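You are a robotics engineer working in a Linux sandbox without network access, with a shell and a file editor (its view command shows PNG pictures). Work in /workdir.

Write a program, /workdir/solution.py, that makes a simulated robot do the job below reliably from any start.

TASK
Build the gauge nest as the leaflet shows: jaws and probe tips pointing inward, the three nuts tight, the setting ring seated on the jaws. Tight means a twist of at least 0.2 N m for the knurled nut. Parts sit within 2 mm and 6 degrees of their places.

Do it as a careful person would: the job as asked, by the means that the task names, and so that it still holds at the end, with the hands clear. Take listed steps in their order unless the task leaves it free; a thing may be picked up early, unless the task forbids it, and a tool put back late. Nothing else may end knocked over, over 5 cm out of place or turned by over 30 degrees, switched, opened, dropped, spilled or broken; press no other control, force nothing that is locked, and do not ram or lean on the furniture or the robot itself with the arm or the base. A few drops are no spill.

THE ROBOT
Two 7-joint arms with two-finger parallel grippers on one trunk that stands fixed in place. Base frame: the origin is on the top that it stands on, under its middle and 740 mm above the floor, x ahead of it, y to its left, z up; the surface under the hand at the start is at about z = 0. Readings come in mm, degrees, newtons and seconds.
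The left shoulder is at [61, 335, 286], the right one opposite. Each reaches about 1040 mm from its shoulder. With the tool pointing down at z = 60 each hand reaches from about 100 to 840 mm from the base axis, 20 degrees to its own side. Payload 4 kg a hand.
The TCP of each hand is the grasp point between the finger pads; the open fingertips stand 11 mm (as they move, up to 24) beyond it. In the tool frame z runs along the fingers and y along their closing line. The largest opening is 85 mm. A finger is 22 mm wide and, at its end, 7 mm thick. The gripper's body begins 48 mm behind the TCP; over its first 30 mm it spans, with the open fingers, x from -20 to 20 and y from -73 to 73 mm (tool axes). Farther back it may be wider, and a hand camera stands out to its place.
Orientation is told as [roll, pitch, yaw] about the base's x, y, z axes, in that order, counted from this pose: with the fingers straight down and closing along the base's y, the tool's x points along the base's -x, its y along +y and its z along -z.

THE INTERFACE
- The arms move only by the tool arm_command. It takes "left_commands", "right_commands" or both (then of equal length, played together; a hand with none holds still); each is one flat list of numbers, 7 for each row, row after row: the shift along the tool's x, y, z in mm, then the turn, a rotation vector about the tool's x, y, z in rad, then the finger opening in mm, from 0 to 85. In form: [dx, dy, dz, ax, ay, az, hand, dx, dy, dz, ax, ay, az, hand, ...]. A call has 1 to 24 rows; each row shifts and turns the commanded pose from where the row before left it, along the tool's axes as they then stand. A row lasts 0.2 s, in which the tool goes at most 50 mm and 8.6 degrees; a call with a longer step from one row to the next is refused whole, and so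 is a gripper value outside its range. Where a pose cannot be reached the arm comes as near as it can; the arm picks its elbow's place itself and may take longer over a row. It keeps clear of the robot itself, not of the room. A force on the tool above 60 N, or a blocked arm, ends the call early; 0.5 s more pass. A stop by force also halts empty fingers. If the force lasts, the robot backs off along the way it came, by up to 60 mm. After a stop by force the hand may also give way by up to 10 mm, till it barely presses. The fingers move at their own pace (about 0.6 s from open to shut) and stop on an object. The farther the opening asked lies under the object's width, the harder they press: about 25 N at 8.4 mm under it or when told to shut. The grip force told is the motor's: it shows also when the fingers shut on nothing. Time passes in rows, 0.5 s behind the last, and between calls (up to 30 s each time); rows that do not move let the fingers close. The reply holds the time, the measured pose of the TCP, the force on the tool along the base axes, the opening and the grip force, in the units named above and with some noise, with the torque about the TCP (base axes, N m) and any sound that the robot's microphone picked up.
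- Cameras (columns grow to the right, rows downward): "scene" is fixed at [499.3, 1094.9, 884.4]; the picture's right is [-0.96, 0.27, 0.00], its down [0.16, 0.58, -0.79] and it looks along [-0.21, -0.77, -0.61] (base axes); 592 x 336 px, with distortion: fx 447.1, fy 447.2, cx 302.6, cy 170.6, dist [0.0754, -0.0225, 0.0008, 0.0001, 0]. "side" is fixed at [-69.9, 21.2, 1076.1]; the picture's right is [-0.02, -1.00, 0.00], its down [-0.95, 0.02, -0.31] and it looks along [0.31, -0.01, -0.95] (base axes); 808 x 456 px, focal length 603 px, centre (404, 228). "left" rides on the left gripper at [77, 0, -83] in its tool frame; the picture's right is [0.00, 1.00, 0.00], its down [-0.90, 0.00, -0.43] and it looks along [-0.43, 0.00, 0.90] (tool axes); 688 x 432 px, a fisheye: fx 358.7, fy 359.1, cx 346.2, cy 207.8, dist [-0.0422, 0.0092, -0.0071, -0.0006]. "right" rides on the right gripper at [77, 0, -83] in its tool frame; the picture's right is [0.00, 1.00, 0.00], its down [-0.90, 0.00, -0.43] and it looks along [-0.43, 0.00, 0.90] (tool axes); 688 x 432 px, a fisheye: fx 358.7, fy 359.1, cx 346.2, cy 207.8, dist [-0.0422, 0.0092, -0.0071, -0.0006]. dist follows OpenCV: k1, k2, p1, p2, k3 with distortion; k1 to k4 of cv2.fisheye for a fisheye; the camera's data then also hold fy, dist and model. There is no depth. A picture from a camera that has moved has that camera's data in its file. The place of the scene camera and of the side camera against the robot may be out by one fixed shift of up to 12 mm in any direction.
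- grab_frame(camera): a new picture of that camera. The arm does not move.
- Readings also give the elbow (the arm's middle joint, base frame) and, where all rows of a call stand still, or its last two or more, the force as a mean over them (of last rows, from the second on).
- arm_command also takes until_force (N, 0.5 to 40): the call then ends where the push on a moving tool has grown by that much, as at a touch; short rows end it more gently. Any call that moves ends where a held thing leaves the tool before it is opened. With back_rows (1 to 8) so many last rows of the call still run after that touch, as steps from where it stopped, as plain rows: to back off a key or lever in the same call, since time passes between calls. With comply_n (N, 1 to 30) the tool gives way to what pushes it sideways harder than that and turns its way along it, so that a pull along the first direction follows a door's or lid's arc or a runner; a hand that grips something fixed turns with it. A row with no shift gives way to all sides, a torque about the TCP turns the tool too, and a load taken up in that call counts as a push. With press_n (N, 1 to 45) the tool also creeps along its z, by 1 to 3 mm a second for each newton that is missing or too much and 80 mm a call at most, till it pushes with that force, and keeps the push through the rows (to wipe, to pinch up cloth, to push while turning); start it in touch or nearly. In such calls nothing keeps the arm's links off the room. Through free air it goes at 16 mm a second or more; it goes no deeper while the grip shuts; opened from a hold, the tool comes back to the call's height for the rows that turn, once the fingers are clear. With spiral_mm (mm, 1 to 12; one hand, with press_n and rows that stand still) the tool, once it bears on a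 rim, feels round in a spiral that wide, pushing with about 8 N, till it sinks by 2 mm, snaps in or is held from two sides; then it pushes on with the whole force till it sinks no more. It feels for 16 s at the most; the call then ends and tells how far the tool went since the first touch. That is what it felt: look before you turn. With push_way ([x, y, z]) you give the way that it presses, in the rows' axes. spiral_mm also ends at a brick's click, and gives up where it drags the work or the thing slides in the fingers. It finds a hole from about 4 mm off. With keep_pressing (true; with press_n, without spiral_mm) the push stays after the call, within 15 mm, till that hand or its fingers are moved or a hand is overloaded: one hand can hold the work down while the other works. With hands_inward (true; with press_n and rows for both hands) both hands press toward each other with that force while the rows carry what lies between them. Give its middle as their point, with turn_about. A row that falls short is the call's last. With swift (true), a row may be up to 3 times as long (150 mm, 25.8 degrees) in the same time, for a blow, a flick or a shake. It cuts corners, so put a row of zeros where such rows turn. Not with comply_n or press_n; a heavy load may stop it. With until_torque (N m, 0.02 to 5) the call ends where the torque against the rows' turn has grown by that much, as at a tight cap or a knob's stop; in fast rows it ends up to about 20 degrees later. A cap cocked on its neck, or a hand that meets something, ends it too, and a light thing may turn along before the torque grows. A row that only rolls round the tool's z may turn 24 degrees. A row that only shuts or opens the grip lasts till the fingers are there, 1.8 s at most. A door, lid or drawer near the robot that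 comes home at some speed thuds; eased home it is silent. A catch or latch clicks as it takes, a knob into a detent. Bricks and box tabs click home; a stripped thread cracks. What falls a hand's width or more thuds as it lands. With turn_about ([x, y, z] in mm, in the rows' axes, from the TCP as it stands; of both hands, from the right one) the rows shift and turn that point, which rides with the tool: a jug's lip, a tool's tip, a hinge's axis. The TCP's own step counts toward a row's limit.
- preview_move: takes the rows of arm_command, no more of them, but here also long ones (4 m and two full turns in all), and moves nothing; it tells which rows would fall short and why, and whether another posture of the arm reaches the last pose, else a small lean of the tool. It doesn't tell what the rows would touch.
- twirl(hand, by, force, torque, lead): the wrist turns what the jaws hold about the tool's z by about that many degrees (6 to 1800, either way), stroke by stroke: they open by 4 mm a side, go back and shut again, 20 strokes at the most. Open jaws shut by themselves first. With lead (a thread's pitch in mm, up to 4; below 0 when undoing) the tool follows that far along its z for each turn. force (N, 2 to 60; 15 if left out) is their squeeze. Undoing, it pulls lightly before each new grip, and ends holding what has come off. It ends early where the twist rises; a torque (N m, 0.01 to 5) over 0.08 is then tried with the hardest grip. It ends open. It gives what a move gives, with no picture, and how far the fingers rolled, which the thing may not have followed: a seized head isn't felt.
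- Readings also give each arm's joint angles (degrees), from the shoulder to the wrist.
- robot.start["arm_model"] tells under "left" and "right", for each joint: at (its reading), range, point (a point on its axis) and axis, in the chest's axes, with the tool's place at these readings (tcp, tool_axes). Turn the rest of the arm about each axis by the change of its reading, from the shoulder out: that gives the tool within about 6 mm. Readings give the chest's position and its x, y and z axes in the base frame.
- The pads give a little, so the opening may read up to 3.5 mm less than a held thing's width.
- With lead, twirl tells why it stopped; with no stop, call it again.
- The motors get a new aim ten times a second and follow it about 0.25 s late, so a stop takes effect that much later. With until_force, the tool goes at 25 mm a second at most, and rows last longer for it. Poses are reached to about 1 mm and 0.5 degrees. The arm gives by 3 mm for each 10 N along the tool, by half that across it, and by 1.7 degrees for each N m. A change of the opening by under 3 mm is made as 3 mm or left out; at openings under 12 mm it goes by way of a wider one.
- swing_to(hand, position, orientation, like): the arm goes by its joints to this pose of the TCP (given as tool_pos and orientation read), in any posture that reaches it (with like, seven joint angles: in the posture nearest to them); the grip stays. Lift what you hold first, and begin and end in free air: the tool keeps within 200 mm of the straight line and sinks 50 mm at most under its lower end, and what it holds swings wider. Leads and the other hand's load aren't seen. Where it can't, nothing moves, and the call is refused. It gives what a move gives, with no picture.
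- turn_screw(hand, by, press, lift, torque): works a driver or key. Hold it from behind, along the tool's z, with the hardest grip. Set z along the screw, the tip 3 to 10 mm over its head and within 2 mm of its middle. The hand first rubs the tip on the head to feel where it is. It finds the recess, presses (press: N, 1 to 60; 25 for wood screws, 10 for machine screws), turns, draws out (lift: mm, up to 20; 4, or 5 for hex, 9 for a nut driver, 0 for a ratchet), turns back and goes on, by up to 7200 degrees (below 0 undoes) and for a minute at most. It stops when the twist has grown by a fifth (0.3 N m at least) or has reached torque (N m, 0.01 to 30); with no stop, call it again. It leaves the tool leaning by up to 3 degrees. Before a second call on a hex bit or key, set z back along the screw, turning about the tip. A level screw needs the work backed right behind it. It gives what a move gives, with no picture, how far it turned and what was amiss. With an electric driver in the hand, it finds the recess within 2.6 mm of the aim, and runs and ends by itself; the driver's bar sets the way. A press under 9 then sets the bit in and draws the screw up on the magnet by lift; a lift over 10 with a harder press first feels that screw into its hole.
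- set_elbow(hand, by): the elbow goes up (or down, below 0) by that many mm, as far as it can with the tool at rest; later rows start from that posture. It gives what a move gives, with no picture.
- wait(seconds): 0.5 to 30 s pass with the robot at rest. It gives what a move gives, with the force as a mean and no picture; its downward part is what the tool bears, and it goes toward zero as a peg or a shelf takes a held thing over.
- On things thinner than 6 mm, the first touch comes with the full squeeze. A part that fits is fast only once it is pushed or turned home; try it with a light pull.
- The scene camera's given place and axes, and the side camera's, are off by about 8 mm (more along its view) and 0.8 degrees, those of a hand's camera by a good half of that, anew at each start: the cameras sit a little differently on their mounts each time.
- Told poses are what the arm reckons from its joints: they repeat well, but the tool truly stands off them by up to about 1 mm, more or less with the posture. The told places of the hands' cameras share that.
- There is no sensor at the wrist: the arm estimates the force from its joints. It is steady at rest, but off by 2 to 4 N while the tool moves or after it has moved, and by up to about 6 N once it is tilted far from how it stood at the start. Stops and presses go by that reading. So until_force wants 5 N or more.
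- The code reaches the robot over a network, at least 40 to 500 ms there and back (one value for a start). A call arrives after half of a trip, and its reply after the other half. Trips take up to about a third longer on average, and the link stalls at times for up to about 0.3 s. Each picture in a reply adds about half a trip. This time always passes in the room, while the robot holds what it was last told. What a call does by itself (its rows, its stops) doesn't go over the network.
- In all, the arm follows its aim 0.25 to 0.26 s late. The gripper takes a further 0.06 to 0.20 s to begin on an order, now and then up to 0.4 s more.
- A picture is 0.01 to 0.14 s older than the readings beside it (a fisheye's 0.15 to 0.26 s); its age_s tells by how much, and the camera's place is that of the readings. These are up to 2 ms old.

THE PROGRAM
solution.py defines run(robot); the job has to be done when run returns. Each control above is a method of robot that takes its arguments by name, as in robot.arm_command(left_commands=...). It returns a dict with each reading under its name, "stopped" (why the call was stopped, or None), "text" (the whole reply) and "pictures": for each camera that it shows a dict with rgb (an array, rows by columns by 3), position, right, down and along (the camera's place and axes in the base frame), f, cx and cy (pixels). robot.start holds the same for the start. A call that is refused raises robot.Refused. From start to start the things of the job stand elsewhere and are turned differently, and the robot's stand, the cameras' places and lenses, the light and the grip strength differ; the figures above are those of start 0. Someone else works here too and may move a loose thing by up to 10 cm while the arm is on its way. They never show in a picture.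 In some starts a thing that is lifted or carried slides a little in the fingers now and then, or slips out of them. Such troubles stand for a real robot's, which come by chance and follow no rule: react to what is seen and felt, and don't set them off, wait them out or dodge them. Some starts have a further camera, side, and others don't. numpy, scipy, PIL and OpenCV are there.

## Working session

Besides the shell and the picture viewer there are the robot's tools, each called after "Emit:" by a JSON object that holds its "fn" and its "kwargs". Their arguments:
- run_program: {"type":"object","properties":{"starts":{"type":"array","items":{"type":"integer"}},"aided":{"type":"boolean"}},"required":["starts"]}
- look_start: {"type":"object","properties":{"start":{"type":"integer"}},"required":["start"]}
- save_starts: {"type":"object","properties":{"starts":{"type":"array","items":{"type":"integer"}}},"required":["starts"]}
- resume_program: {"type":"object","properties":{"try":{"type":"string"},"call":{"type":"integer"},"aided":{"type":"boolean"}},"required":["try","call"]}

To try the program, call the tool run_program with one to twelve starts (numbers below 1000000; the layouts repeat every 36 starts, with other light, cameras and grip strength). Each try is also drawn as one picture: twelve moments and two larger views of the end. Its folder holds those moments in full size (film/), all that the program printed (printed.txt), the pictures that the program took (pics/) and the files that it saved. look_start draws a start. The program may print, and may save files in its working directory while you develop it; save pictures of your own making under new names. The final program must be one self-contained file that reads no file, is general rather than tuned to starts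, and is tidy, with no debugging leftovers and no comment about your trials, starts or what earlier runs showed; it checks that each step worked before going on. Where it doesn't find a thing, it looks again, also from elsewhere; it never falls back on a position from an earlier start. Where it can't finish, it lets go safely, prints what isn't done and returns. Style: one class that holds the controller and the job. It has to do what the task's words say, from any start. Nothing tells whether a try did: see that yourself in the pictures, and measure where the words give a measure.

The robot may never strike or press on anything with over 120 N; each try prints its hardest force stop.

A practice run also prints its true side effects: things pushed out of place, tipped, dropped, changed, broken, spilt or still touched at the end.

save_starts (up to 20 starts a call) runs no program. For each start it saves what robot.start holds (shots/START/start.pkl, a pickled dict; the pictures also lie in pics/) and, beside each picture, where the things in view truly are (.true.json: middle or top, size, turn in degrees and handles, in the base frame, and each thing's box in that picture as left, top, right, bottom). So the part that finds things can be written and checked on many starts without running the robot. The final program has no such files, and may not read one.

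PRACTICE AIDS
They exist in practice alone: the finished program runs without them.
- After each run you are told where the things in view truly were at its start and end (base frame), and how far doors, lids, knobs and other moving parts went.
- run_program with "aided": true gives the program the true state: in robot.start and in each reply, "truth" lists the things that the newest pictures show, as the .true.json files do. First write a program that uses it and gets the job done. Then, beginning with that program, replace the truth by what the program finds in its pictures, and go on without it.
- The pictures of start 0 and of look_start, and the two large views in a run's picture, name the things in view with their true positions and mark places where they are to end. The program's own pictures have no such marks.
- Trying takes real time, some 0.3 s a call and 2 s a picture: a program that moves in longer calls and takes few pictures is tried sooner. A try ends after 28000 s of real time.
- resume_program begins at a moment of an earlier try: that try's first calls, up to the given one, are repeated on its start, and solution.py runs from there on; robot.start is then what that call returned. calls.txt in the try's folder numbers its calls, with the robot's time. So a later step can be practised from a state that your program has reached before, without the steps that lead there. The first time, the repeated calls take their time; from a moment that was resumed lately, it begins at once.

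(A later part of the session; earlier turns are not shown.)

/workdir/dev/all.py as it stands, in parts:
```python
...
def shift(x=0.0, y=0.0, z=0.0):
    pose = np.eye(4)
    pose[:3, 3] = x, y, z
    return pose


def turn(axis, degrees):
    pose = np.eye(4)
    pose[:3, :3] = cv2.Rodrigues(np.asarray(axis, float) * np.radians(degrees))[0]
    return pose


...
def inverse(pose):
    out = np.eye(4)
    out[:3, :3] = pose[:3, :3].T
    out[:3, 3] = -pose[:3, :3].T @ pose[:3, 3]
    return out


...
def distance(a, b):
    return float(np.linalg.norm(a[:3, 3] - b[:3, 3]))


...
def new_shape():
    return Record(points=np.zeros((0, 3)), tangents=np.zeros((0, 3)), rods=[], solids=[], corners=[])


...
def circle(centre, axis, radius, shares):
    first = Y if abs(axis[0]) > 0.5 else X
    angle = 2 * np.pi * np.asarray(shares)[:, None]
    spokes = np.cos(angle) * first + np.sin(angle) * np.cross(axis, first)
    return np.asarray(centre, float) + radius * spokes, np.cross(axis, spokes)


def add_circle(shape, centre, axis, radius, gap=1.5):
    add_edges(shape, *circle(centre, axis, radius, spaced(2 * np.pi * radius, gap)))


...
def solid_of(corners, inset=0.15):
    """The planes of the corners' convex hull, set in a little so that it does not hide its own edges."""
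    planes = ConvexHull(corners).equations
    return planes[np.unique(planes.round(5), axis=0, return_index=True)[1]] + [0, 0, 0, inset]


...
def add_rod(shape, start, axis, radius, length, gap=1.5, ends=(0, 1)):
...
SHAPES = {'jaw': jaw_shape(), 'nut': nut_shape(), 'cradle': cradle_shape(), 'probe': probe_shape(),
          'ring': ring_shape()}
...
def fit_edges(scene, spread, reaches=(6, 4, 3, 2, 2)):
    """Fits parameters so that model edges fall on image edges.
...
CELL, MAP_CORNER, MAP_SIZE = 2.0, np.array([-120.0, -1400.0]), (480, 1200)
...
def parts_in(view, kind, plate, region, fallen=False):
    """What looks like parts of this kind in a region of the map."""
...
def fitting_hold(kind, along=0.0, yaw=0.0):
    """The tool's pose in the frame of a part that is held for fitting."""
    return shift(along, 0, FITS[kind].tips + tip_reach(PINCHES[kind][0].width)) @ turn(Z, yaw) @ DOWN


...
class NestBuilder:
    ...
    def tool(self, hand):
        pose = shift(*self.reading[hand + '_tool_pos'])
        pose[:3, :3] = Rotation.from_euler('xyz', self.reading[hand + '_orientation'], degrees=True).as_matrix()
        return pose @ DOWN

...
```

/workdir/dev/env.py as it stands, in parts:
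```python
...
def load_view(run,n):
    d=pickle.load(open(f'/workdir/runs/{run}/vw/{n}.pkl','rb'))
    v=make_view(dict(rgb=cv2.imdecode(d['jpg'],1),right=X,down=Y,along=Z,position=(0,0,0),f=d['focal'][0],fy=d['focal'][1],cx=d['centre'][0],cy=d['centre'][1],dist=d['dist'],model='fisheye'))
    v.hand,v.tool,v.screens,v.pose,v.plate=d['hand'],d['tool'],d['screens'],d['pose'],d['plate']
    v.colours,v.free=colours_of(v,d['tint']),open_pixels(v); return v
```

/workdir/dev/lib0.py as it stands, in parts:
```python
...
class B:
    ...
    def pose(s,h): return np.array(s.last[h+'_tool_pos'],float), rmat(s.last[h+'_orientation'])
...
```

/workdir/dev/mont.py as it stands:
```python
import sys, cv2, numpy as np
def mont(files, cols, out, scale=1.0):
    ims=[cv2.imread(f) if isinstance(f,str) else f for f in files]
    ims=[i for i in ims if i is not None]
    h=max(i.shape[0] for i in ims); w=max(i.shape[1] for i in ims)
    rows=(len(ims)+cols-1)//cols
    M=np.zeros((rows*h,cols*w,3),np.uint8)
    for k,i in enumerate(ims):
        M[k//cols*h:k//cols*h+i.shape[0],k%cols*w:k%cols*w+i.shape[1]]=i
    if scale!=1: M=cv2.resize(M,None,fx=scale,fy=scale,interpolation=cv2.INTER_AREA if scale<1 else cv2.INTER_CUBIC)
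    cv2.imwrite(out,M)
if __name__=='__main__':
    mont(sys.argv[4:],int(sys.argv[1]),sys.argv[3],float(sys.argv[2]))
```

View /workdir/v/a.png

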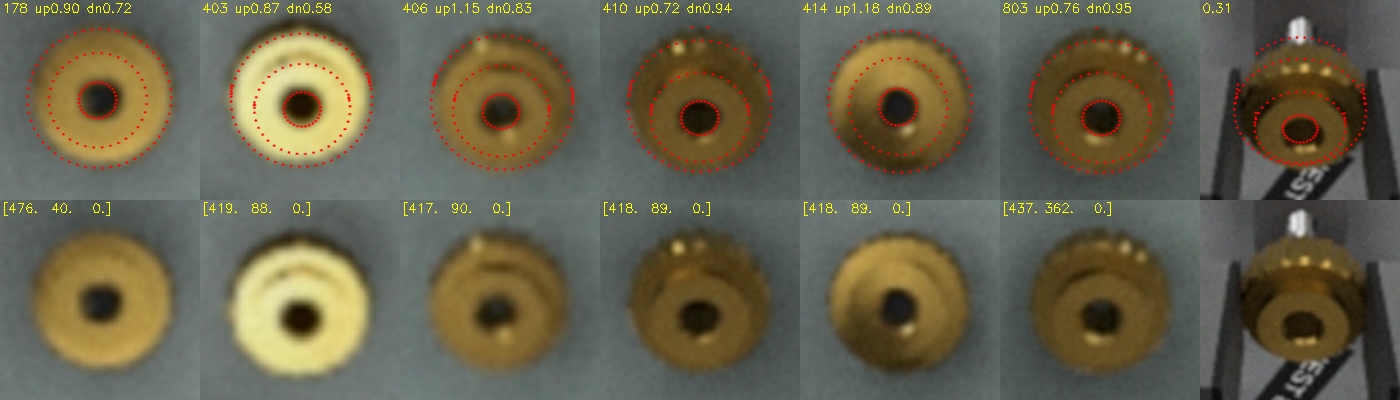

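```bash
cd /workdir && cat > dev/q.py <<'EOF'
exec(open('/workdir/dev/env.py').read())
FL=shift(z=14)@turn(Y,180)
def at(r,n,p):
    v=load_view(r,n); f=min(parts_in(v,'nut',v.plate,np.ones(MAP_SIZE,bool)),key=lambda f:distance(f.pose,shift(*p))); return v,shift(*f.pose[:2,3])
def held(r,n): v=load_view(r,n); return v,v.tool@inverse(fitting_hold('nut'))@shift(z=.7)
DN=[at('015_start1',n,p) for n,p in ((178,(477,41)),(403,(418,89)),(406,(418,89)),(410,(418,89)),(414,(418,89)),(803,(440,360)))]+[held('015_start1',n) for n in (426,811)]
UP=[at(*a) for a in [('014_start9',93,(314.5,-309.6)),('014_start9',103,(314.5,-309.6)),('014_start1',124,(478,71)),('012_start9',140,(415,-658)),('015_start0',479,(163,-347)),('015_start1',158,(428,93)),('015_start1',194,(299,-59))]]+[held('014_start1',132),held('012_start9',120)]
def mk(rb,zb,ru,zu,rh,zh):
    s=new_shape(); add_rod(s,(0,0,4.5),Z,12.7,8,ends=(0,)); add_rod(s,(0,0,zb),Z,rb,zu-zb,ends=(0,)); add_circle(s,(0,0,13.9),Z,11.9); add_circle(s,(0,0,12.5),Z,3.25,.7); add_circle(s,(0,0,zh),Z,rh,.7); add_circle(s,(0,0,zu),Z,ru)
    s.solids[1]=solid_of(np.vstack([circle((0,0,z),Z,rb,np.arange(20)/20)[0] for z in (zh,4.5)])); return s
def ev(sh,S,T): return np.array([fit_edges(lambda x:[(v,sh,shift(*x,0)@P@T)],(2,2),(4,3,2,2))[1] for v,P in S])
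p=np.array([8.5,0,11.9,3.3,3.25,.5]); best=ev(mk(*p),DN,FL).mean()
for st in (1,1,.5,.5):
    for k,d in enumerate((.3,0,.25,.5,.12,.4)):
        for s in (-1,1):
            q=p.copy(); q[k]+=s*d*st; e=ev(mk(*q),DN,FL).mean()
            if e>best: best,p=e,q
print(p)
for sh in (SHAPES['nut'],mk(*p)):
    print('flipped: dn',ev(sh,DN,FL),'up',ev(sh,DN,np.eye(4))); print('upright: dn',ev(sh,UP,FL),'up',ev(sh,UP,np.eye(4)))
EOF
python3 dev/q.py; grep -h sits runs/015_start[09]/log.txt | awk '{k=$1; c[k]++; l[k]=l[k]" "substr($4,1,1) $(NF-2) "/" $NF} END{for(k in c) if(c[k]>1) print k,l[k]}'
```

```text
[ 8.2   0.   11.9   3.3   3.31  0.5 ]
flipped: dn [0.58 0.44 0.66 0.72 0.72 0.73 0.65 0.72] up [0.73 0.67 0.9  0.55 0.92 0.6  0.43 0.42]
upright: dn [0.49 0.41 0.38 0.4  0.35 0.42 0.37 0.41 0.37] up [0.68 0.84 0.86 0.77 0.66 0.73 0.7  0.88 0.91]
flipped: dn [0.71 0.64 0.77 0.76 0.74 0.78 0.68 0.74] up [0.73 0.67 0.9  0.55 0.92 0.6  0.44 0.49]
upright: dn [0.51 0.5  0.5  0.33 0.55 0.65 0.49 0.33 0.33] up [0.68 0.84 0.86 0.77 0.66 0.73 0.7  0.88 0.88]
[474  n0.98/1.00 p1.58/0.91
[788  j0.87/0.63 j0.93/0.57 j0.92/0.57 c1.04/0.79 c1.07/0.76 c1.12/0.77 p1.72/0.90 p1.35/0.83 p1.80/0.91 r1.47/0.99
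[578  j1.01/0.55 j0.95/0.56 j0.82/0.57 c1.05/0.75 c1.06/0.75 c1.04/0.75 p1.36/0.82 p1.67/0.90 p1.63/0.86 r1.49/1.00
```

```bash
cd /workdir && wc -l src/*.py dev/*.py && cat src/a_head.py src/b_shape0.py src/b_shape1.py
```

```text
    77 src/a_head.py
    61 src/b_shape0.py
   136 src/b_shape1.py
   170 src/c_vision.py
   139 src/d_arm.py
    66 src/e_room.py
   251 src/f_find.py
   133 src/f_grasp.py
   299 src/g_motion.py
   143 src/h_stock.py
   333 src/i_job.py
  1808 dev/all.py
    31 dev/base.py
     6 dev/build.py
    66 dev/cam.py
     5 dev/ed.py
    29 dev/env.py
    79 dev/h1.py
    25 dev/h2.py
    84 dev/h3.py
    22 dev/h4.py
    56 dev/lib0.py
    38 dev/mfit.py
    13 dev/mont.py
    62 dev/plan.py
    20 dev/q.py
    53 dev/shapes_p.py
    12 dev/summ.py
    17 dev/t1.py
    14 dev/t2.py
    22 dev/t3.py
    32 dev/t4.py
    17 dev/t5.py
    26 dev/t6.py
    11 dev/t7.py
     9 dev/t8.py
    18 dev/t9.py
  4383 total
"""Builds the gauge nest: jaws, nuts, cradles, probes and the setting ring, in the leaflet's order.

Lengths are in mm and poses are 4 x 4 matrices, in the base frame unless a name says otherwise.
The hand cameras are calibrated on the nest plate; parts are found by colour and located by
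fitting edge models; arm postures are planned against a model of the bench.
"""
import heapq
import itertools
from types import SimpleNamespace as Record

import cv2
import numpy as np
from scipy.spatial import ConvexHull
from scipy.spatial.transform import Rotation

HANDS = ('left', 'right')
X, Y, Z = np.eye(3)


# ---------------------------------------------------------------- poses

def shift(x=0.0, y=0.0, z=0.0):
    pose = np.eye(4)
    pose[:3, 3] = x, y, z
    return pose


def turn(axis, degrees):
    pose = np.eye(4)
    pose[:3, :3] = cv2.Rodrigues(np.asarray(axis, float) * np.radians(degrees))[0]
    return pose


def nudge(six):
    """The pose of a shift (mm) and a rotation vector (degrees)."""
    return shift(*six[:3]) @ turn(six[3:], 1.0)


def inverse(pose):
    out = np.eye(4)
    out[:3, :3] = pose[:3, :3].T
    out[:3, 3] = -pose[:3, :3].T @ pose[:3, 3]
    return out


def carry(pose, points):
    return np.asarray(points, float) @ pose[:3, :3].T + pose[:3, 3]


def rotation_between(a, b):
    """Rotation vector (degrees, in a's axes) that takes pose a to pose b."""
    return np.degrees(Rotation.from_matrix(a[:3, :3].T @ b[:3, :3]).as_rotvec())


def angle_between(a, b):
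    return float(np.linalg.norm(rotation_between(a, b)))


def distance(a, b):
    return float(np.linalg.norm(a[:3, 3] - b[:3, 3]))


def heading(pose):
    return float(np.degrees(np.arctan2(pose[1, 0], pose[0, 0])))


def unit(v):
    return v / np.maximum(np.linalg.norm(v, axis=-1, keepdims=True), 1e-9)


def ramp(values, zero, one):
    return np.clip((values - zero) / (one - zero), 0, 1)


DOWN = turn(Y, 180)          # the tool pointing straight down, at orientation [0, 0, 0]


# ---------------------------------------------------------------- shapes

def new_shape():
    return Record(points=np.zeros((0, 3)), tangents=np.zeros((0, 3)), rods=[], solids=[], corners=[])


def add_edges(shape, points, tangents):
    shape.points = np.vstack([shape.points, points])
    shape.tangents = np.vstack([shape.tangents, np.broadcast_to(tangents, np.shape(points))])


def spaced(length, gap):
    count = max(1, round(length / gap + 0.01))
    return (np.arange(count) + 0.5) / count


def add_line(shape, a, b, gap=2.0):
    a, b = np.array(a, float), np.array(b, float)
    add_edges(shape, a + spaced(np.linalg.norm(b - a), gap)[:, None] * (b - a), unit(b - a))


def add_loop(shape, corners, gap=2.0):
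    for a, b in zip(corners, np.roll(corners, -1, 0)):
        add_line(shape, a, b, gap)


def circle(centre, axis, radius, shares):
    first = Y if abs(axis[0]) > 0.5 else X
    angle = 2 * np.pi * np.asarray(shares)[:, None]
    spokes = np.cos(angle) * first + np.sin(angle) * np.cross(axis, first)
    return np.asarray(centre, float) + radius * spokes, np.cross(axis, spokes)


def add_circle(shape, centre, axis, radius, gap=1.5):
    add_edges(shape, *circle(centre, axis, radius, spaced(2 * np.pi * radius, gap)))


def box_corners(xs, ys, zs):
    return np.array(list(itertools.product(xs, ys, zs)), float)


def solid_of(corners, inset=0.15):
    """The planes of the corners' convex hull, set in a little so that it does not hide its own edges."""
    planes = ConvexHull(corners).equations
    return planes[np.unique(planes.round(5), axis=0, return_index=True)[1]] + [0, 0, 0, inset]


def add_solid(shape, corners):
    shape.solids.append(solid_of(corners))
    shape.corners.append(np.asarray(corners, float))


def add_rod(shape, start, axis, radius, length, gap=1.5, ends=(0, 1)):
    start = np.array(start, float)
    shape.rods.append((start, axis, radius, spaced(length, gap) * length))
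    for end in ends:
        add_circle(shape, start + end * length * axis, axis, radius, gap)
    add_solid(shape, np.vstack([circle(start + end * length * axis, axis, radius, np.arange(20) / 20)[0]
                                for end in (0, 1)]))


# The plate's frame lies on the bench under its middle, with x through a stud. A part's x points inward
# when it is fitted, and its frame lies under its middle (a probe's on its axis).
PLATE_RADIUS, PLATE_TOP = 107.6, 12.0
STUD_CIRCLE, STUD_TOP, DOWEL_CIRCLE, PIN_TOP = 64.0, 35.0, 36.0, 21.0
CRADLE_CIRCLE, CRADLE_HOLES = 78.0, 9.0
JAW_CIRCLE, JAW_STEP, JAW_WALL = 52.4, 14.0, 23.0
PROBE_LEVEL = 27.2


def rim_shape():
    shape = new_shape()
    for z in (0, PLATE_TOP - 0.2):
        add_circle(shape, (0, 0, z), Z, PLATE_RADIUS, 4)
    add_solid(shape, np.vstack([circle((0, 0, z), Z, PLATE_RADIUS, np.arange(48) / 48)[0]
                                for z in (0, PLATE_TOP - 0.2)]))
    return shape


def plate_shape():
    shape = rim_shape()
    add_loop(shape, np.array([(x, y, PLATE_TOP) for x, y in ((8, 20), (-8, 20), (-8, -20), (8, -20))]), 1.0)
    for angle in (0, 120, 240):
        spoke = turn(Z, angle)[:3, 0]
        for radius in (DOWEL_CIRCLE, -CRADLE_CIRCLE - CRADLE_HOLES, -CRADLE_CIRCLE + CRADLE_HOLES):
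            add_rod(shape, radius * spoke + PLATE_TOP * Z, Z, 2.45, 6.5, 1.0, ends=(0,))
        add_solid(shape, np.vstack([circle(STUD_CIRCLE * spoke + z * Z, Z, 3.2, np.arange(8) / 8)[0]
                                    for z in (PLATE_TOP, STUD_TOP)]))
    for side in (-1, 1):
        add_line(shape, (side * 127.7, -11.8, 4), (side * 127.7, 11.8, 4))
        for y in (-11.8, 11.8):
            add_line(shape, (side * 109, y, 4), (side * 127.7, y, 4))
        add_solid(shape, box_corners((side * 100, side * 127.7), (-11.8, 11.8), (0, 4)))
        add_solid(shape, box_corners((side * 113, side * 123), (-5, 5), (0, 9)))
    return shape


def jaw_shape():
    shape, half, end = new_shape(), 10.85, 24.45
    wall = [(11.9, JAW_STEP), (11.9, 19), (8.85, JAW_WALL), (3.35, JAW_WALL), (3.35, JAW_STEP)]
    profile = [(-end, 0), (end, 0), (end, JAW_STEP - 0.2)] + wall + [(-end, JAW_STEP - 0.2)]
    for y in (-half, half):
        add_loop(shape, np.array([(x, y, z) for x, z in profile]))
    for x, z in profile:
        add_line(shape, (x, -half, z), (x, half, z))
    add_solid(shape, box_corners((-end, end), (-half, half), (0, JAW_STEP - 0.2)))
    add_solid(shape, [(x, y, z) for x, z in wall[1:4] + [(3.35, 0), (11.9, 0)] for y in (-half, half)])
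    for radius, hole in ((STUD_CIRCLE, 3.5), (DOWEL_CIRCLE, 2.85)):
        for z in (0, JAW_STEP - 0.2):
            add_circle(shape, (JAW_CIRCLE - radius, 0, z), Z, hole, 0.8)
    return shape


def nut_shape():
    shape = new_shape()
    add_rod(shape, (0, 0, 4.5), Z, 12.7, 8, ends=(0,))
    add_rod(shape, (0, 0, 0), Z, 8.5, 4.5, ends=(0,))
    add_circle(shape, (0, 0, 13.9), Z, 11.9)
    for z in (0, 12.5):
        add_circle(shape, (0, 0, z), Z, 3.25, 0.7)
    shape.corners.append(circle((0, 0, 14), Z, 11.9, np.arange(20) / 20)[0])
    return shape


def cradle_shape():
    shape, half, end, inner, floor = new_shape(), 11.8, 22.85, 14.85, 12.0
    post = [(half, 35.2), (7.3, 35.2), (4.3, 31.3), (4.3, 23.3)]
    fork = post + [(-y, z) for y, z in post[::-1]]
    for side in (-1, 1):
        add_loop(shape, np.array([(side * end, y, z) for y, z in fork + [(-half, 0), (half, 0)]]))
        add_loop(shape, np.array([(side * inner, y, z) for y, z in fork + [(-half, floor), (half, floor)]]))
        for y, z in fork:
            add_line(shape, (side * inner, y, z), (side * end, y, z))
        add_line(shape, (-end, side * half, 0), (end, side * half, 0))
        add_line(shape, (-inner, side * half, floor), (inner, side * half, floor))
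        for z in (0, floor):
            add_circle(shape, (side * CRADLE_HOLES, 0, z), Z, 2.95, 0.8)
        add_solid(shape, box_corners((side * inner, side * end), (-half, half), (0, 23.3)))
        for flank in (-1, 1):
            add_solid(shape, [(side * x, flank * y, z) for x in (inner, end)
                              for y, z in post[:3] + [(4.3, 0), (half, 0)]])
    add_solid(shape, box_corners((-end, end), (-half, half), (0, floor)))
    return shape


def probe_shape():
    shape = new_shape()
    for start, end, radius, ends in ((-35.6, -26.5, 5.4, (0, 1)), (-26.5, -13.5, 3.75, ()),
                                     (-13.5, 13.5, 6.9, (0, 1)), (13.5, 25.7, 3.75, (1,)), (25.7, 33.2, 2.0, (1,))):
        add_rod(shape, (start, 0, 0), X, radius, end - start, ends=ends)
    return shape


def ring_shape():
    shape = new_shape()
    for z in (0, 26):
        for radius in (39.3, 30.6):
            add_circle(shape, (0, 0, z), Z, radius, 3)
    shape.rods.append((np.zeros(3), Z, 40.0, spaced(26, 3) * 26))
    for k in range(12):
        add_solid(shape, np.vstack([circle((0, 0, z), Z, radius, np.array([k, k + 1]) / 12)[0]
                                    for z in (0, 26) for radius in (39.3, 31.6)]))
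    return shape


PLATE_RIM, PLATE = rim_shape(), plate_shape()
SHAPES = {'jaw': jaw_shape(), 'nut': nut_shape(), 'cradle': cradle_shape(), 'probe': probe_shape(),
          'ring': ring_shape()}


def seats_of(kind):
    """The places of this kind of part in the plate's frame."""
    if kind == 'ring':
        return [shift(z=PLATE_TOP + JAW_STEP)]
    first, radius, level = {'jaw': (0, JAW_CIRCLE, 0), 'nut': (0, STUD_CIRCLE, JAW_STEP),
                            'cradle': (60, CRADLE_CIRCLE, 0), 'probe': (60, CRADLE_CIRCLE, PROBE_LEVEL)}[kind]
    return [turn(Z, first + 120 * k) @ shift(radius, 0, PLATE_TOP + level) @ turn(Z, 180) for k in range(3)]


# ---------------------------------------------------------------- the gripper, in tool axes

def tip_reach(opening):
    """How far the fingertips stand beyond the TCP."""
    return float(np.interp(opening, [0, 14, 26, 40, 60, 72, 85], [24.1, 24.0, 23.8, 22.5, 18.8, 15.5, 10.7]))


def finger_screens(opening):
    """Solids that cover the gripper, as far as its camera sees it."""
    half, tip, solids = opening / 2, tip_reach(opening), []
    for side in (-1, 1):
        solids.append(solid_of(box_corners((-11.7, 11.7), (side * (half + 0.3), side * (half + 8)), (tip - 40, tip + 1))))
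        solids.append(solid_of(box_corners((-10, 10), (side * (half + 5), side * (half + 17)), (tip - 45, tip - 5))))
        solids.append(solid_of(box_corners((-23, 23), (side * (half - 2), side * (half + 34)), (-90, tip - 36))))
    solids.append(solid_of(box_corners((-26, 26), (-60, 60), (-90, -38))))
    return solids
```

```bash
cd /workdir && cat src/c_vision.py src/f_find.py
```

```text
# ---------------------------------------------------------------- pictures

def make_view(picture):
    """A picture with its camera; pose takes camera axes (right, down, along) to the base frame."""
    u, _, vt = np.linalg.svd(np.array([picture['right'], picture['down'], picture['along']], float).T)
    pose = shift(*picture['position'])
    pose[:3, :3] = u @ vt
    light = 255 * (np.asarray(picture['rgb'], np.float32) / 255) ** 1.4
    return Record(image=cv2.GaussianBlur(light, (0, 0), 0.7), clipped=light.max(2) > 250, pose=pose,
                  focal=np.array([picture['f'], picture.get('fy', picture['f'])]),
                  centre=np.array([picture['cx'], picture['cy']]),
                  dist=np.array(picture.get('dist', [0.0] * 5)), fisheye=picture.get('model') == 'fisheye', screens=[])


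def lens_gain(view, t):
    k, t2 = view.dist, t * t
    return 1 + t2 * (k[0] + t2 * (k[1] + (t2 * (k[2] + t2 * k[3]) if view.fisheye else 0)))


def pixels(view, q):
    """Pixels of points given in the camera's axes; what the lens cannot see lands far outside."""
    r = np.maximum(np.hypot(q[..., 0], q[..., 1]), 1e-9)
    angle = np.arctan2(r, q[..., 2])
    t = angle if view.fisheye else np.tan(np.minimum(angle, 1.0))
    radius = np.where(angle < (1.2 if view.fisheye else 0.85), t * lens_gain(view, t), 9.0)
    return q[..., :2] * (radius / r)[..., None] * view.focal + view.centre


def project(view, points):
    return pixels(view, carry(inverse(view.pose), points))


def on_level(view, px, z):
    """Where the rays of these pixels meet the level z."""
    m = (np.asarray(px, float) - view.centre) / view.focal
    t = radius = np.maximum(np.linalg.norm(m, axis=-1), 1e-9)
    for _ in range(6):
        t = radius / lens_gain(view, np.minimum(t, 1.3))
    angle = t if view.fisheye else np.arctan(t)
    ray = np.concatenate([m * (np.sin(angle) / radius)[..., None], np.cos(angle)[..., None]], -1)
    ray = ray @ view.pose[:3, :3].T
    return view.pose[:3, 3] + ray * ((z - view.pose[2, 3]) / np.minimum(ray[..., 2], -1e-3))[..., None]


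def in_picture(view, px, margin=4):
    height, width = view.image.shape[:2]
    inside = (px >= margin).all(-1) & (px[..., 0] < width - margin) & (px[..., 1] < height - margin)
    if view.fisheye:
        inside &= np.linalg.norm((px - view.centre) / view.focal, axis=-1) < 0.93
    return inside


def sample(image, px):
    flat = np.asarray(px, np.float32).reshape(-1, 2)
    padded = np.pad(flat, ((0, -len(flat) % 512 + 512), (0, 0))).reshape(-1, 512, 2)
    values = cv2.remap(image, padded, None, cv2.INTER_LINEAR, borderMode=cv2.BORDER_REPLICATE)
    return values.reshape(-1, *image.shape[2:])[:len(flat)].reshape(px.shape[:-1] + image.shape[2:])


def hidden(points, eye, solids):
    """Which points a convex solid hides from the eye."""
    out = np.zeros(len(points), bool)
    for solid in solids:
        depth = points @ solid[:, :3].T + solid[:, 3]
        slope = (eye @ solid[:, :3].T + solid[:, 3]) - depth
        cross = -depth / np.where(np.abs(slope) < 1e-9, 1e-9, slope)
        enter = np.where(slope < 0, cross, 0.0).max(1)
        leave = np.where(slope >= 0, cross, 1.0).min(1)
        out |= np.maximum(enter, 0.0) < np.minimum(leave, 1.0)
    return out


def moved_solids(pose, solids):
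    back = inverse(pose)
    return [solid @ back for solid in solids]


def contour(shape, eye):
    """Points and directions on the shape's edges and on the flanks of its round rods, seen from eye."""
    points, tangents = [shape.points], [shape.tangents]
    for start, axis, radius, stations in shape.rods:
        across = eye - start - axis * ((eye - start) @ axis)
        lean = min(radius / max(np.linalg.norm(across), 1e-6), 1.0)
        across = unit(across)
        for side in (-1, 1):
            flank = radius * (lean * across + side * np.sqrt(1 - lean ** 2) * np.cross(axis, across))
            points.append(start + flank + stations[:, None] * axis)
            tangents.append(np.tile(axis, (len(stations), 1)))
    return np.vstack(points), np.vstack(tangents)


def seen_edges(view, shape, pose):
    """The visible contour of a shape at a pose: indices, points, pixels and pixel normals."""
    to_camera = inverse(view.pose) @ pose
    eye = inverse(to_camera)[:3, 3]
    points, tangents = contour(shape, eye)
    q = carry(to_camera, points)
    px = pixels(view, q)
    along = pixels(view, q + 0.1 * tangents @ to_camera[:3, :3].T) - px
    scale = 0.1 * view.focal[0] / np.linalg.norm(q, axis=1)
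    index = np.flatnonzero(in_picture(view, px) & (np.linalg.norm(along, axis=1) > 0.25 * scale))
    own = np.count_nonzero(~hidden(points, eye, shape.solids))
    index = index[~hidden(points[index], eye, shape.solids)]
    index = index[~hidden(carry(pose, points[index]), view.pose[:3, 3], view.screens)]
    return Record(index=index, points=points[index], px=px[index], share=len(index) / max(own, 1),
                  normals=unit(along[index])[:, ::-1] * [1, -1])


def match_edges(view, px, normals, reach):
    """For each pixel: how far along its normal the best image edge lies, and how strong that is."""
    steps = np.arange(-reach - 1.0, reach + 1.01, 0.5)
    sideways = normals[:, ::-1] * [1, -1]
    line = px[:, None] + steps[None, :, None] * normals[:, None]
    profile = sum(sample(view.image, line + k * sideways[:, None]) for k in (-1.2, 0, 1.2)) / 3
    slope = np.linalg.norm(profile[:, 2:] - profile[:, :-2], axis=2)
    slope *= 80 / (12 + profile.mean((1, 2)))[:, None]
    before, here, after = slope[:, :-2], slope[:, 1:-1], slope[:, 2:]
    steps = steps[2:-2]
    worth = np.sqrt(here) * np.exp(-0.5 * (steps / (0.7 * reach)) ** 2) * (here >= before) * (here >= after)
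    rows, best = np.arange(len(px)), worth.argmax(1)
    a, b, c = before[rows, best], here[rows, best], after[rows, best]
    offset = steps[best] + 0.25 * np.clip((a - c) / np.minimum(a - 2 * b + c, -1e-6), -1, 1)
    return offset, np.where(worth[rows, best] > 0, b, 0.0)


def edge_support(view, shape, pose):
    """The share of a shape's visible edges that the picture bears out."""
    edges = seen_edges(view, shape, pose)
    if len(edges.px) < 12:
        return 0.0
    offset, strength = match_edges(view, edges.px, edges.normals, 2)
    return float(np.mean(ramp(strength, 2, 10) * (np.abs(offset) < 1.2)))


def fit_edges(scene, spread, reaches=(6, 4, 3, 2, 2)):
    """Fits parameters so that model edges fall on image edges.

    scene(x) lists (view, shape, pose); x starts at zero, and spread says how far it is expected to go.
    Gives x, and the share of the visible model edges that the pictures bear out.
    """
    x, weak = np.zeros(len(spread)), 1.0 / np.square(spread)
    support = 0.0
    for reach in reaches:
        sights = scene(x)
        edges = [seen_edges(*sight) for sight in sights]
        if sum(len(e.px) for e in edges) < 12:
            return x, 0.0

        def drift(sights_now):
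            out = []
            for (view, shape, pose), e in zip(sights_now, edges):
                to_camera = inverse(view.pose) @ pose
                points = contour(shape, inverse(to_camera)[:3, 3])[0][e.index]
                out.append(((pixels(view, carry(to_camera, points)) - e.px) * e.normals).sum(1))
            return np.concatenate(out)

        matches = [match_edges(sight[0], e.px, e.normals, reach) for sight, e in zip(sights, edges) if len(e.px)]
        offset, strength = (np.concatenate(part) for part in zip(*matches))
        jacobian = np.column_stack([drift(scene(x + 1e-3 * d)) / 1e-3 for d in np.eye(len(x))])
        trust = ramp(strength, 2, 10)
        step = np.zeros(len(x))
        for width in (0.6, 0.4, 0.3, 0.25):
            weight = trust / (1 + ((offset - jacobian @ step) / (width * reach)) ** 2) ** 2
            normal = jacobian.T @ (jacobian * weight[:, None]) + np.diag(weak)
            step = np.linalg.solve(normal, jacobian.T @ (weight * offset) - weak * x)
        x = x + step
        support = float(np.mean(trust * (np.abs(offset - jacobian @ step) < 1.0)))
    return x, support


# ---------------------------------------------------------------- colours

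def chroma_of(view):
    """For each pixel: how green and how blue it is, whatever its brightness."""
    light = np.log(cv2.GaussianBlur(view.image, (0, 0), 0.8) + 4)
    return light @ np.array([[-0.7, 1.0, -0.3], [-1.0, 0.0, 1.0]], np.float32).T


def bench_tint(view):
    """The bench's chroma in this camera: that of the greenest large surface in a wide view."""
    chroma = chroma_of(view)[(view.image.mean(2) > 25) & ~view.clipped]
    counts, greens, blues = np.histogram2d(*chroma.T, bins=120, range=((-0.3, 0.3), (-0.8, 0.8)))
    counts = cv2.GaussianBlur(counts, (0, 0), 1.5)
    peaks = np.argwhere((counts == cv2.dilate(counts, np.ones((7, 7)))) & (counts > 0.08 * counts.max()))
    green, blue = peaks[peaks[:, 0].argmax()]
    return np.array([greens[green:green + 2].mean(), blues[blue:blue + 2].mean()], np.float32)


def colours_of(view, tint):
    """For each pixel, from 0 to 1: how much it looks like the bench and like each of the parts' colours."""
    green, blue = cv2.split(chroma_of(view) - tint)
    bench = ramp(green, -0.055, -0.03) * ramp(green, 0.09, 0.06) * ramp(np.abs(blue), 0.16, 0.1)
    return {'bench': bench * ramp(view.image.mean(2), 8, 16) * ~view.clipped,
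            'brass': ramp(blue, -0.35, -0.7) * ramp(green, -0.6, -0.4) * ramp(green, 0.3, 0.15),
            'blue': ramp(blue, 0.25, 0.6),
            'green': ramp(green, 0.08, 0.2) * ramp(blue, 0.15, 0.0),
            'grey': ramp(green, -0.03, -0.055) * ramp(np.abs(blue + 0.04), 0.3, 0.2)}


def open_pixels(view):
    """Which pixels the gripper and the robot's own body leave free."""
    height, width = view.clipped.shape
    px = np.dstack(np.meshgrid(np.arange(1.5, width, 4), np.arange(1.5, height, 4)))
    points = on_level(view, px, 0.0).reshape(-1, 3)
    free = in_picture(view, px, 1) & ~hidden(points, view.pose[:3, 3], view.screens).reshape(px.shape[:2])
    return cv2.resize(free.astype(np.float32), (width, height), interpolation=cv2.INTER_LINEAR)


def seen_on_map(view):
    """Which cells of the map the view shows well, and which it shows to be bare bench."""
    px, rays = project(view, MAP_POINTS), view.pose[:3, 3] - MAP_POINTS
    ranges = np.linalg.norm(rays, axis=-1)
    shown = in_picture(view, px) & (sample(view.free, px) > 0.9) & (rays[..., 2] > 0.55 * ranges)
    bench = cv2.morphologyEx(view.colours['bench'], cv2.MORPH_OPEN, np.ones((5, 5)))
    return shown & (ranges < 580) & (rays[..., 2] > 0.68 * ranges), shown & (sample(bench, px) > 0.5)


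def round_kernel(inner, outer, cell):
    reach = int(outer / cell)
    radius = cell * np.hypot(*np.mgrid[-reach:reach + 1, -reach:reach + 1])
    inside = (radius >= inner) & (radius <= outer)
    return (inside / inside.sum()).astype(np.float32)


def find_plate(views, seen, bare):
    """The place of the large disc with bare bench around it whose rim a view bears out, or None."""
    disc = cv2.filter2D((seen & ~bare).astype(np.float32), -1, round_kernel(0, PLATE_RADIUS - 6, CELL))
    rim = cv2.filter2D(bare.astype(np.float32), -1, round_kernel(PLATE_RADIUS + 4, PLATE_RADIUS + 30, CELL))
    for middle in MAP_POINTS[(disc + rim == cv2.dilate(disc + rim, square(100))) & (disc > 0.8) & (rim > 0.5)]:
        for view in views:
            x, support = fit_edges(lambda x: [(view, PLATE_RIM, shift(*middle + x))], (10, 10, 10), (20, 12, 8, 5, 3, 2))
            if support > 0.6 and seen_edges(view, PLATE_RIM, shift(*middle + x)).share > 0.6:
                return shift(*(middle + x)[:2])
    return None


# ---------------------------------------------------------------- finding parts

# For each kind: its colour, the place on it that this colour marks, the radii between which the colour
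# shows and those between which it does not, its axis if it is round, and the ways it can lie.
KINDS = {
    'jaw': Record(count=3, fair=0.75, colour='grey', mark=(0, 0, 9), inner=(0, 11), outer=(33, 43), axis=None,
                  rests=[np.eye(4), turn(X, 90), turn(X, -90), turn(Y, -18) @ turn(X, 180), turn(Y, 90), turn(Y, -90)]),
    'nut': Record(count=3, fair=0.78, colour='brass', mark=(0, 0, 7), inner=(0, 11), outer=(21, 29), axis=Z,
                  rests=[np.eye(4), turn(Y, 180), turn(Y, 90)]),
    'cradle': Record(count=3, fair=0.72, colour='blue', mark=(0, 0, 14), inner=(0, 14), outer=(42, 52), axis=None,
                     rests=[np.eye(4), turn(X, 90), turn(X, 180), turn(Y, 90)]),
    'probe': Record(count=3, fair=0.42, colour='green', mark=(-31, 0, 0), inner=(0, 4), outer=(11, 16), axis=X,
                    rests=[np.eye(4)]),
    'ring': Record(count=1, fair=0.55, colour='grey', mark=(0, 0, 13), inner=(31, 41), outer=(54, 64), axis=Z,
                   rests=[np.eye(4)])}


SURE, DOUBTFUL = 0.8, 0.6          # scores


def new_part(kind, pose, score=1.0, view=None):
    """A part: where it is, how well and in which view it was seen, its seat, and the grasps that were tried on it."""
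    return Record(kind=kind, pose=pose, score=score, view=view, seat=None, tight=False, misses=[])


def corners_of(kind, pose):
    return carry(pose, np.vstack(SHAPES[kind].corners))


def lowest(kind, pose):
    return corners_of(kind, pose)[:, 2].min()


def middle_of(kind, pose):
    corners = np.vstack(SHAPES[kind].corners)
    return carry(pose, (corners.min(0) + corners.max(0)) / 2)


def off_plate(plate, points):
    """Distance from the plate's rim; below zero on the plate."""
    return np.linalg.norm(points[..., :2] - plate[:2, 3], axis=-1) - PLATE_RADIUS


def levelled(kind, pose):
    """The same place of a round part that lies on its side, told with its y level."""
    axis = KINDS[kind].axis
    if axis is None or abs(pose[2, :3] @ axis) > 0.8:
        return pose
    return min((pose @ turn(axis, roll) for roll in range(360)), key=lambda p: 9 * abs(p[2, 1]) - p[2, 2])


def shade_of(part):
    """The cells that a part covers or hides in the view where it was found."""
    corners, shade = corners_of(part.kind, part.pose), np.zeros(MAP_SIZE, np.uint8)
    if part.view is not None:
        eye = part.view.pose[:3, 3]
        corners = np.vstack([corners, eye + (corners - eye) * eye[2] / (eye[2] - corners[:, 2:])])
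    fill(shade, corners, 1)
    return cv2.dilate(shade, square(14)) > 0


def marks_in(view, kind, plate, region):
    """Pixels where a patch of this kind's colour and size stands out, the clearest first."""
    near = np.abs(MAP_POINTS[..., :2] - view.pose[:2, 3]).max(-1) < 1.3 * view.pose[2, 3]
    window = np.ix_(near.any(1), near.any(0))
    points, traits = MAP_POINTS[window], KINDS[kind]
    px = project(view, points)
    shown = in_picture(view, px) * sample(view.free, px)
    colour = sample(view.colours[traits.colour], px)
    if traits.colour == 'grey':
        light = np.clip(40 * np.log(sample(view.image, px).mean(-1) + 4), 0, 255).astype(np.uint8)
        unlike = ramp(np.abs(light - cv2.medianBlur(light, 35).astype(np.float32)), 4, 14)
        colour *= np.where(off_plate(plate, on_level(view, px, PLATE_TOP)) < 2, unlike, 1)

    def mean_between(radii):
        kernel = round_kernel(*radii, CELL)
        return cv2.filter2D(colour * shown, -1, kernel) / np.maximum(cv2.filter2D(shown, -1, kernel), 0.6)
    contrast = cv2.GaussianBlur(mean_between(traits.inner) - mean_between(traits.outer), (0, 0), 1.0)
    peaks = (contrast == cv2.dilate(contrast, square(30))) & (contrast > 0.3) & (shown > 0.9) & region[window]
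    return px[peaks][np.argsort(-contrast[peaks])]


def edge_maps(view):
    """For eight directions: how near each pixel lies to an image edge across that direction."""
    if not hasattr(view, 'edges'):
        gx, gy = (cv2.Sobel(view.image, -1, *order, scale=0.125) for order in ((1, 0), (0, 1)))
        gain = 80 / (12 + cv2.blur(view.image.mean(2), (5, 5)))
        slopes = [gain * np.linalg.norm(gx * float(np.cos(a)) + gy * float(np.sin(a)), axis=2)
                  for a in np.arange(8) * np.pi / 8]
        slack = np.ones((max(int(2.2 * view.focal[0] / view.pose[2, 3]) | 1, 1),) * 2)
        view.edges = np.array([cv2.blur(cv2.dilate(ramp(slopes[k] - 0.7 * slopes[k - 4], 1.5, 9), slack), (3, 3))
                               for k in range(8)], np.float16)
    return view.edges


def inner_points(shape):
    return np.vstack([c.mean(0) + 0.6 * (c[::max(len(c) // 8, 1)] - c.mean(0)) for c in shape.corners])


def guesses_at(view, kind, px, level, rests):
    """Poses of a part that lies at this level with its mark near this pixel, each with a rough score."""
    shape, traits, maps, found = SHAPES[kind], KINDS[kind], edge_maps(view), []
    limit = np.array(maps.shape[:0:-1]) - 1
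    scale = view.focal[0] / np.linalg.norm(on_level(view, px, level) - view.pose[:3, 3])
    steps = np.unique(np.round(np.linspace(-1, 1, 21) * scale * (4 if kind == 'probe' else 13)).astype(int))
    slides, inner = np.array(list(itertools.product(steps, steps))), inner_points(shape)
    for rest in rests:
        upright = traits.axis is not None and abs(carry(rest, traits.axis)[2]) > 0.9
        for yaw in [0] if upright else range(0, 360, 6 if kind == 'probe' else 10):
            pose = shift(z=level - lowest(kind, rest)) @ turn(Z, yaw) @ rest
            mark = carry(pose, traits.mark)
            edges = seen_edges(view, shape, shift(*on_level(view, px, mark[2]) - mark) @ pose)
            if edges.share < 0.5:
                continue
            bins = np.round(np.arctan2(*edges.normals.T[::-1]) * 8 / np.pi).astype(int) % 8
            at = np.clip(np.round(edges.px).astype(int)[:, None] + slides, 0, limit)
            scores = maps[bins[:, None], at[..., 1], at[..., 0]].mean(0, np.float32)
            body = project(view, carry(pose, inner) + on_level(view, px, mark[2]) - mark)
            scores *= 1 - sample(view.colours['bench'], body[:, None] + slides).mean(0)
            found.append((scores.max(), shift(*on_level(view, px + slides[scores.argmax()], mark[2]) - mark) @ pose))
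    return sorted(found, key=lambda guess: -guess[0])


def silhouette(view, shape, pose):
    mask = np.zeros(view.clipped.shape, np.uint8)
    for corners in shape.corners:
        px = np.clip(project(view, carry(pose, corners)), -2000, 2000)
        cv2.fillConvexPoly(mask, cv2.convexHull(np.round(16 * px).astype(np.int32)), 1, shift=4)
    return mask


def outline_score(view, kind, pose, plate):
    """How well a part's colour fills its silhouette, with the bench or the plate all around it."""
    body = silhouette(view, SHAPES[kind], pose)
    band = np.ones((2 * max(round(2.5 * view.focal[0] / distance(view.pose, pose)), 2) + 1,) * 2)
    near = cv2.dilate(body, band)
    around = (cv2.dilate(near, band) > near) & (view.free > 0.5)
    inside = (cv2.erode(body, np.ones((3, 3))) > 0) & (view.free > 0.5)
    if not inside.any() or not around.any():
        return 0.0
    colour = 1 - view.colours['bench'] if kind == 'probe' else view.colours[KINDS[kind].colour]
    ground = np.maximum(view.colours['bench'], silhouette(view, PLATE_RIM, plate))
    return float(ramp(np.maximum(colour, view.clipped)[inside].mean(), 0.4, 0.85) * ramp(ground[around].mean(), 0.45, 0.8))


def fit_part(views, kind, pose, plate, flat=True, reaches=(4, 3, 2, 2)):
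    """Refines a part's pose, on its level or in all ways; gives it with a score, which is 1 for a fair match."""
    middle, shape = middle_of(kind, pose), SHAPES[kind]

    def placed(x):
        six = [x[0], x[1], 0, 0, 0, x[2]] if flat else x
        return shift(*middle) @ nudge(six) @ shift(*-middle) @ pose
    spread = (4, 4, 8) if flat else (4, 4, 4, 10, 10, 10)
    x, support = fit_edges(lambda x: [(view, shape, placed(x)) for view in views], spread, reaches)
    outline = np.mean([outline_score(view, kind, placed(x), plate) for view in views])
    shown = max(seen_edges(view, shape, placed(x)).share for view in views)
    return placed(x), float(support * outline * ramp(shown, 0.3, 0.9)) / KINDS[kind].fair


def fit_propped(views, kind, pose, plate):
    """The best pose and score for a part that may lean on something or lie on top of it."""
    middle = middle_of(kind, pose)
    ray = views[0].pose[:3, 3] - middle
    starts = [shift(*middle + rise * ray / ray[2]) @ turn(axis, 1) @ shift(*-middle) @ pose
              for rise in (0, 7, 15, 25) for axis in (0 * X, 18 * X, -18 * X, 18 * Y, -18 * Y)]
    fits = [fit_part(views, kind, start, plate, False, (7, 5, 3, 2, 2)) for start in starts]
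    pose, score = max(fits, key=lambda fit: fit[1] * (lowest(kind, fit[0]) > -3))
    return levelled(kind, shift(z=max(-lowest(kind, pose), 0)) @ pose), score


def parts_in(view, kind, plate, region, fallen=False):
    """What looks like parts of this kind in a region of the map."""
    found, rests = [], KINDS[kind].rests[:None if fallen else 1]
    for px in marks_in(view, kind, plate, region)[:10]:
        off = off_plate(plate, on_level(view, px, PLATE_TOP))
        levels = [0.0] * int(off > -15) + [PLATE_TOP] * int(off < 15)
        fits = [fit_part([view], kind, pose, plate) for level in levels
                for score, pose in guesses_at(view, kind, px, level, rests)[:6 if fallen else 3]
                if score > 0.25 and outline_score(view, kind, pose, plate) > 0]
        if fits:
            pose, score = max(fits, key=lambda fit: fit[1])
            found.append(new_part(kind, pose, score, view))
    return found
```

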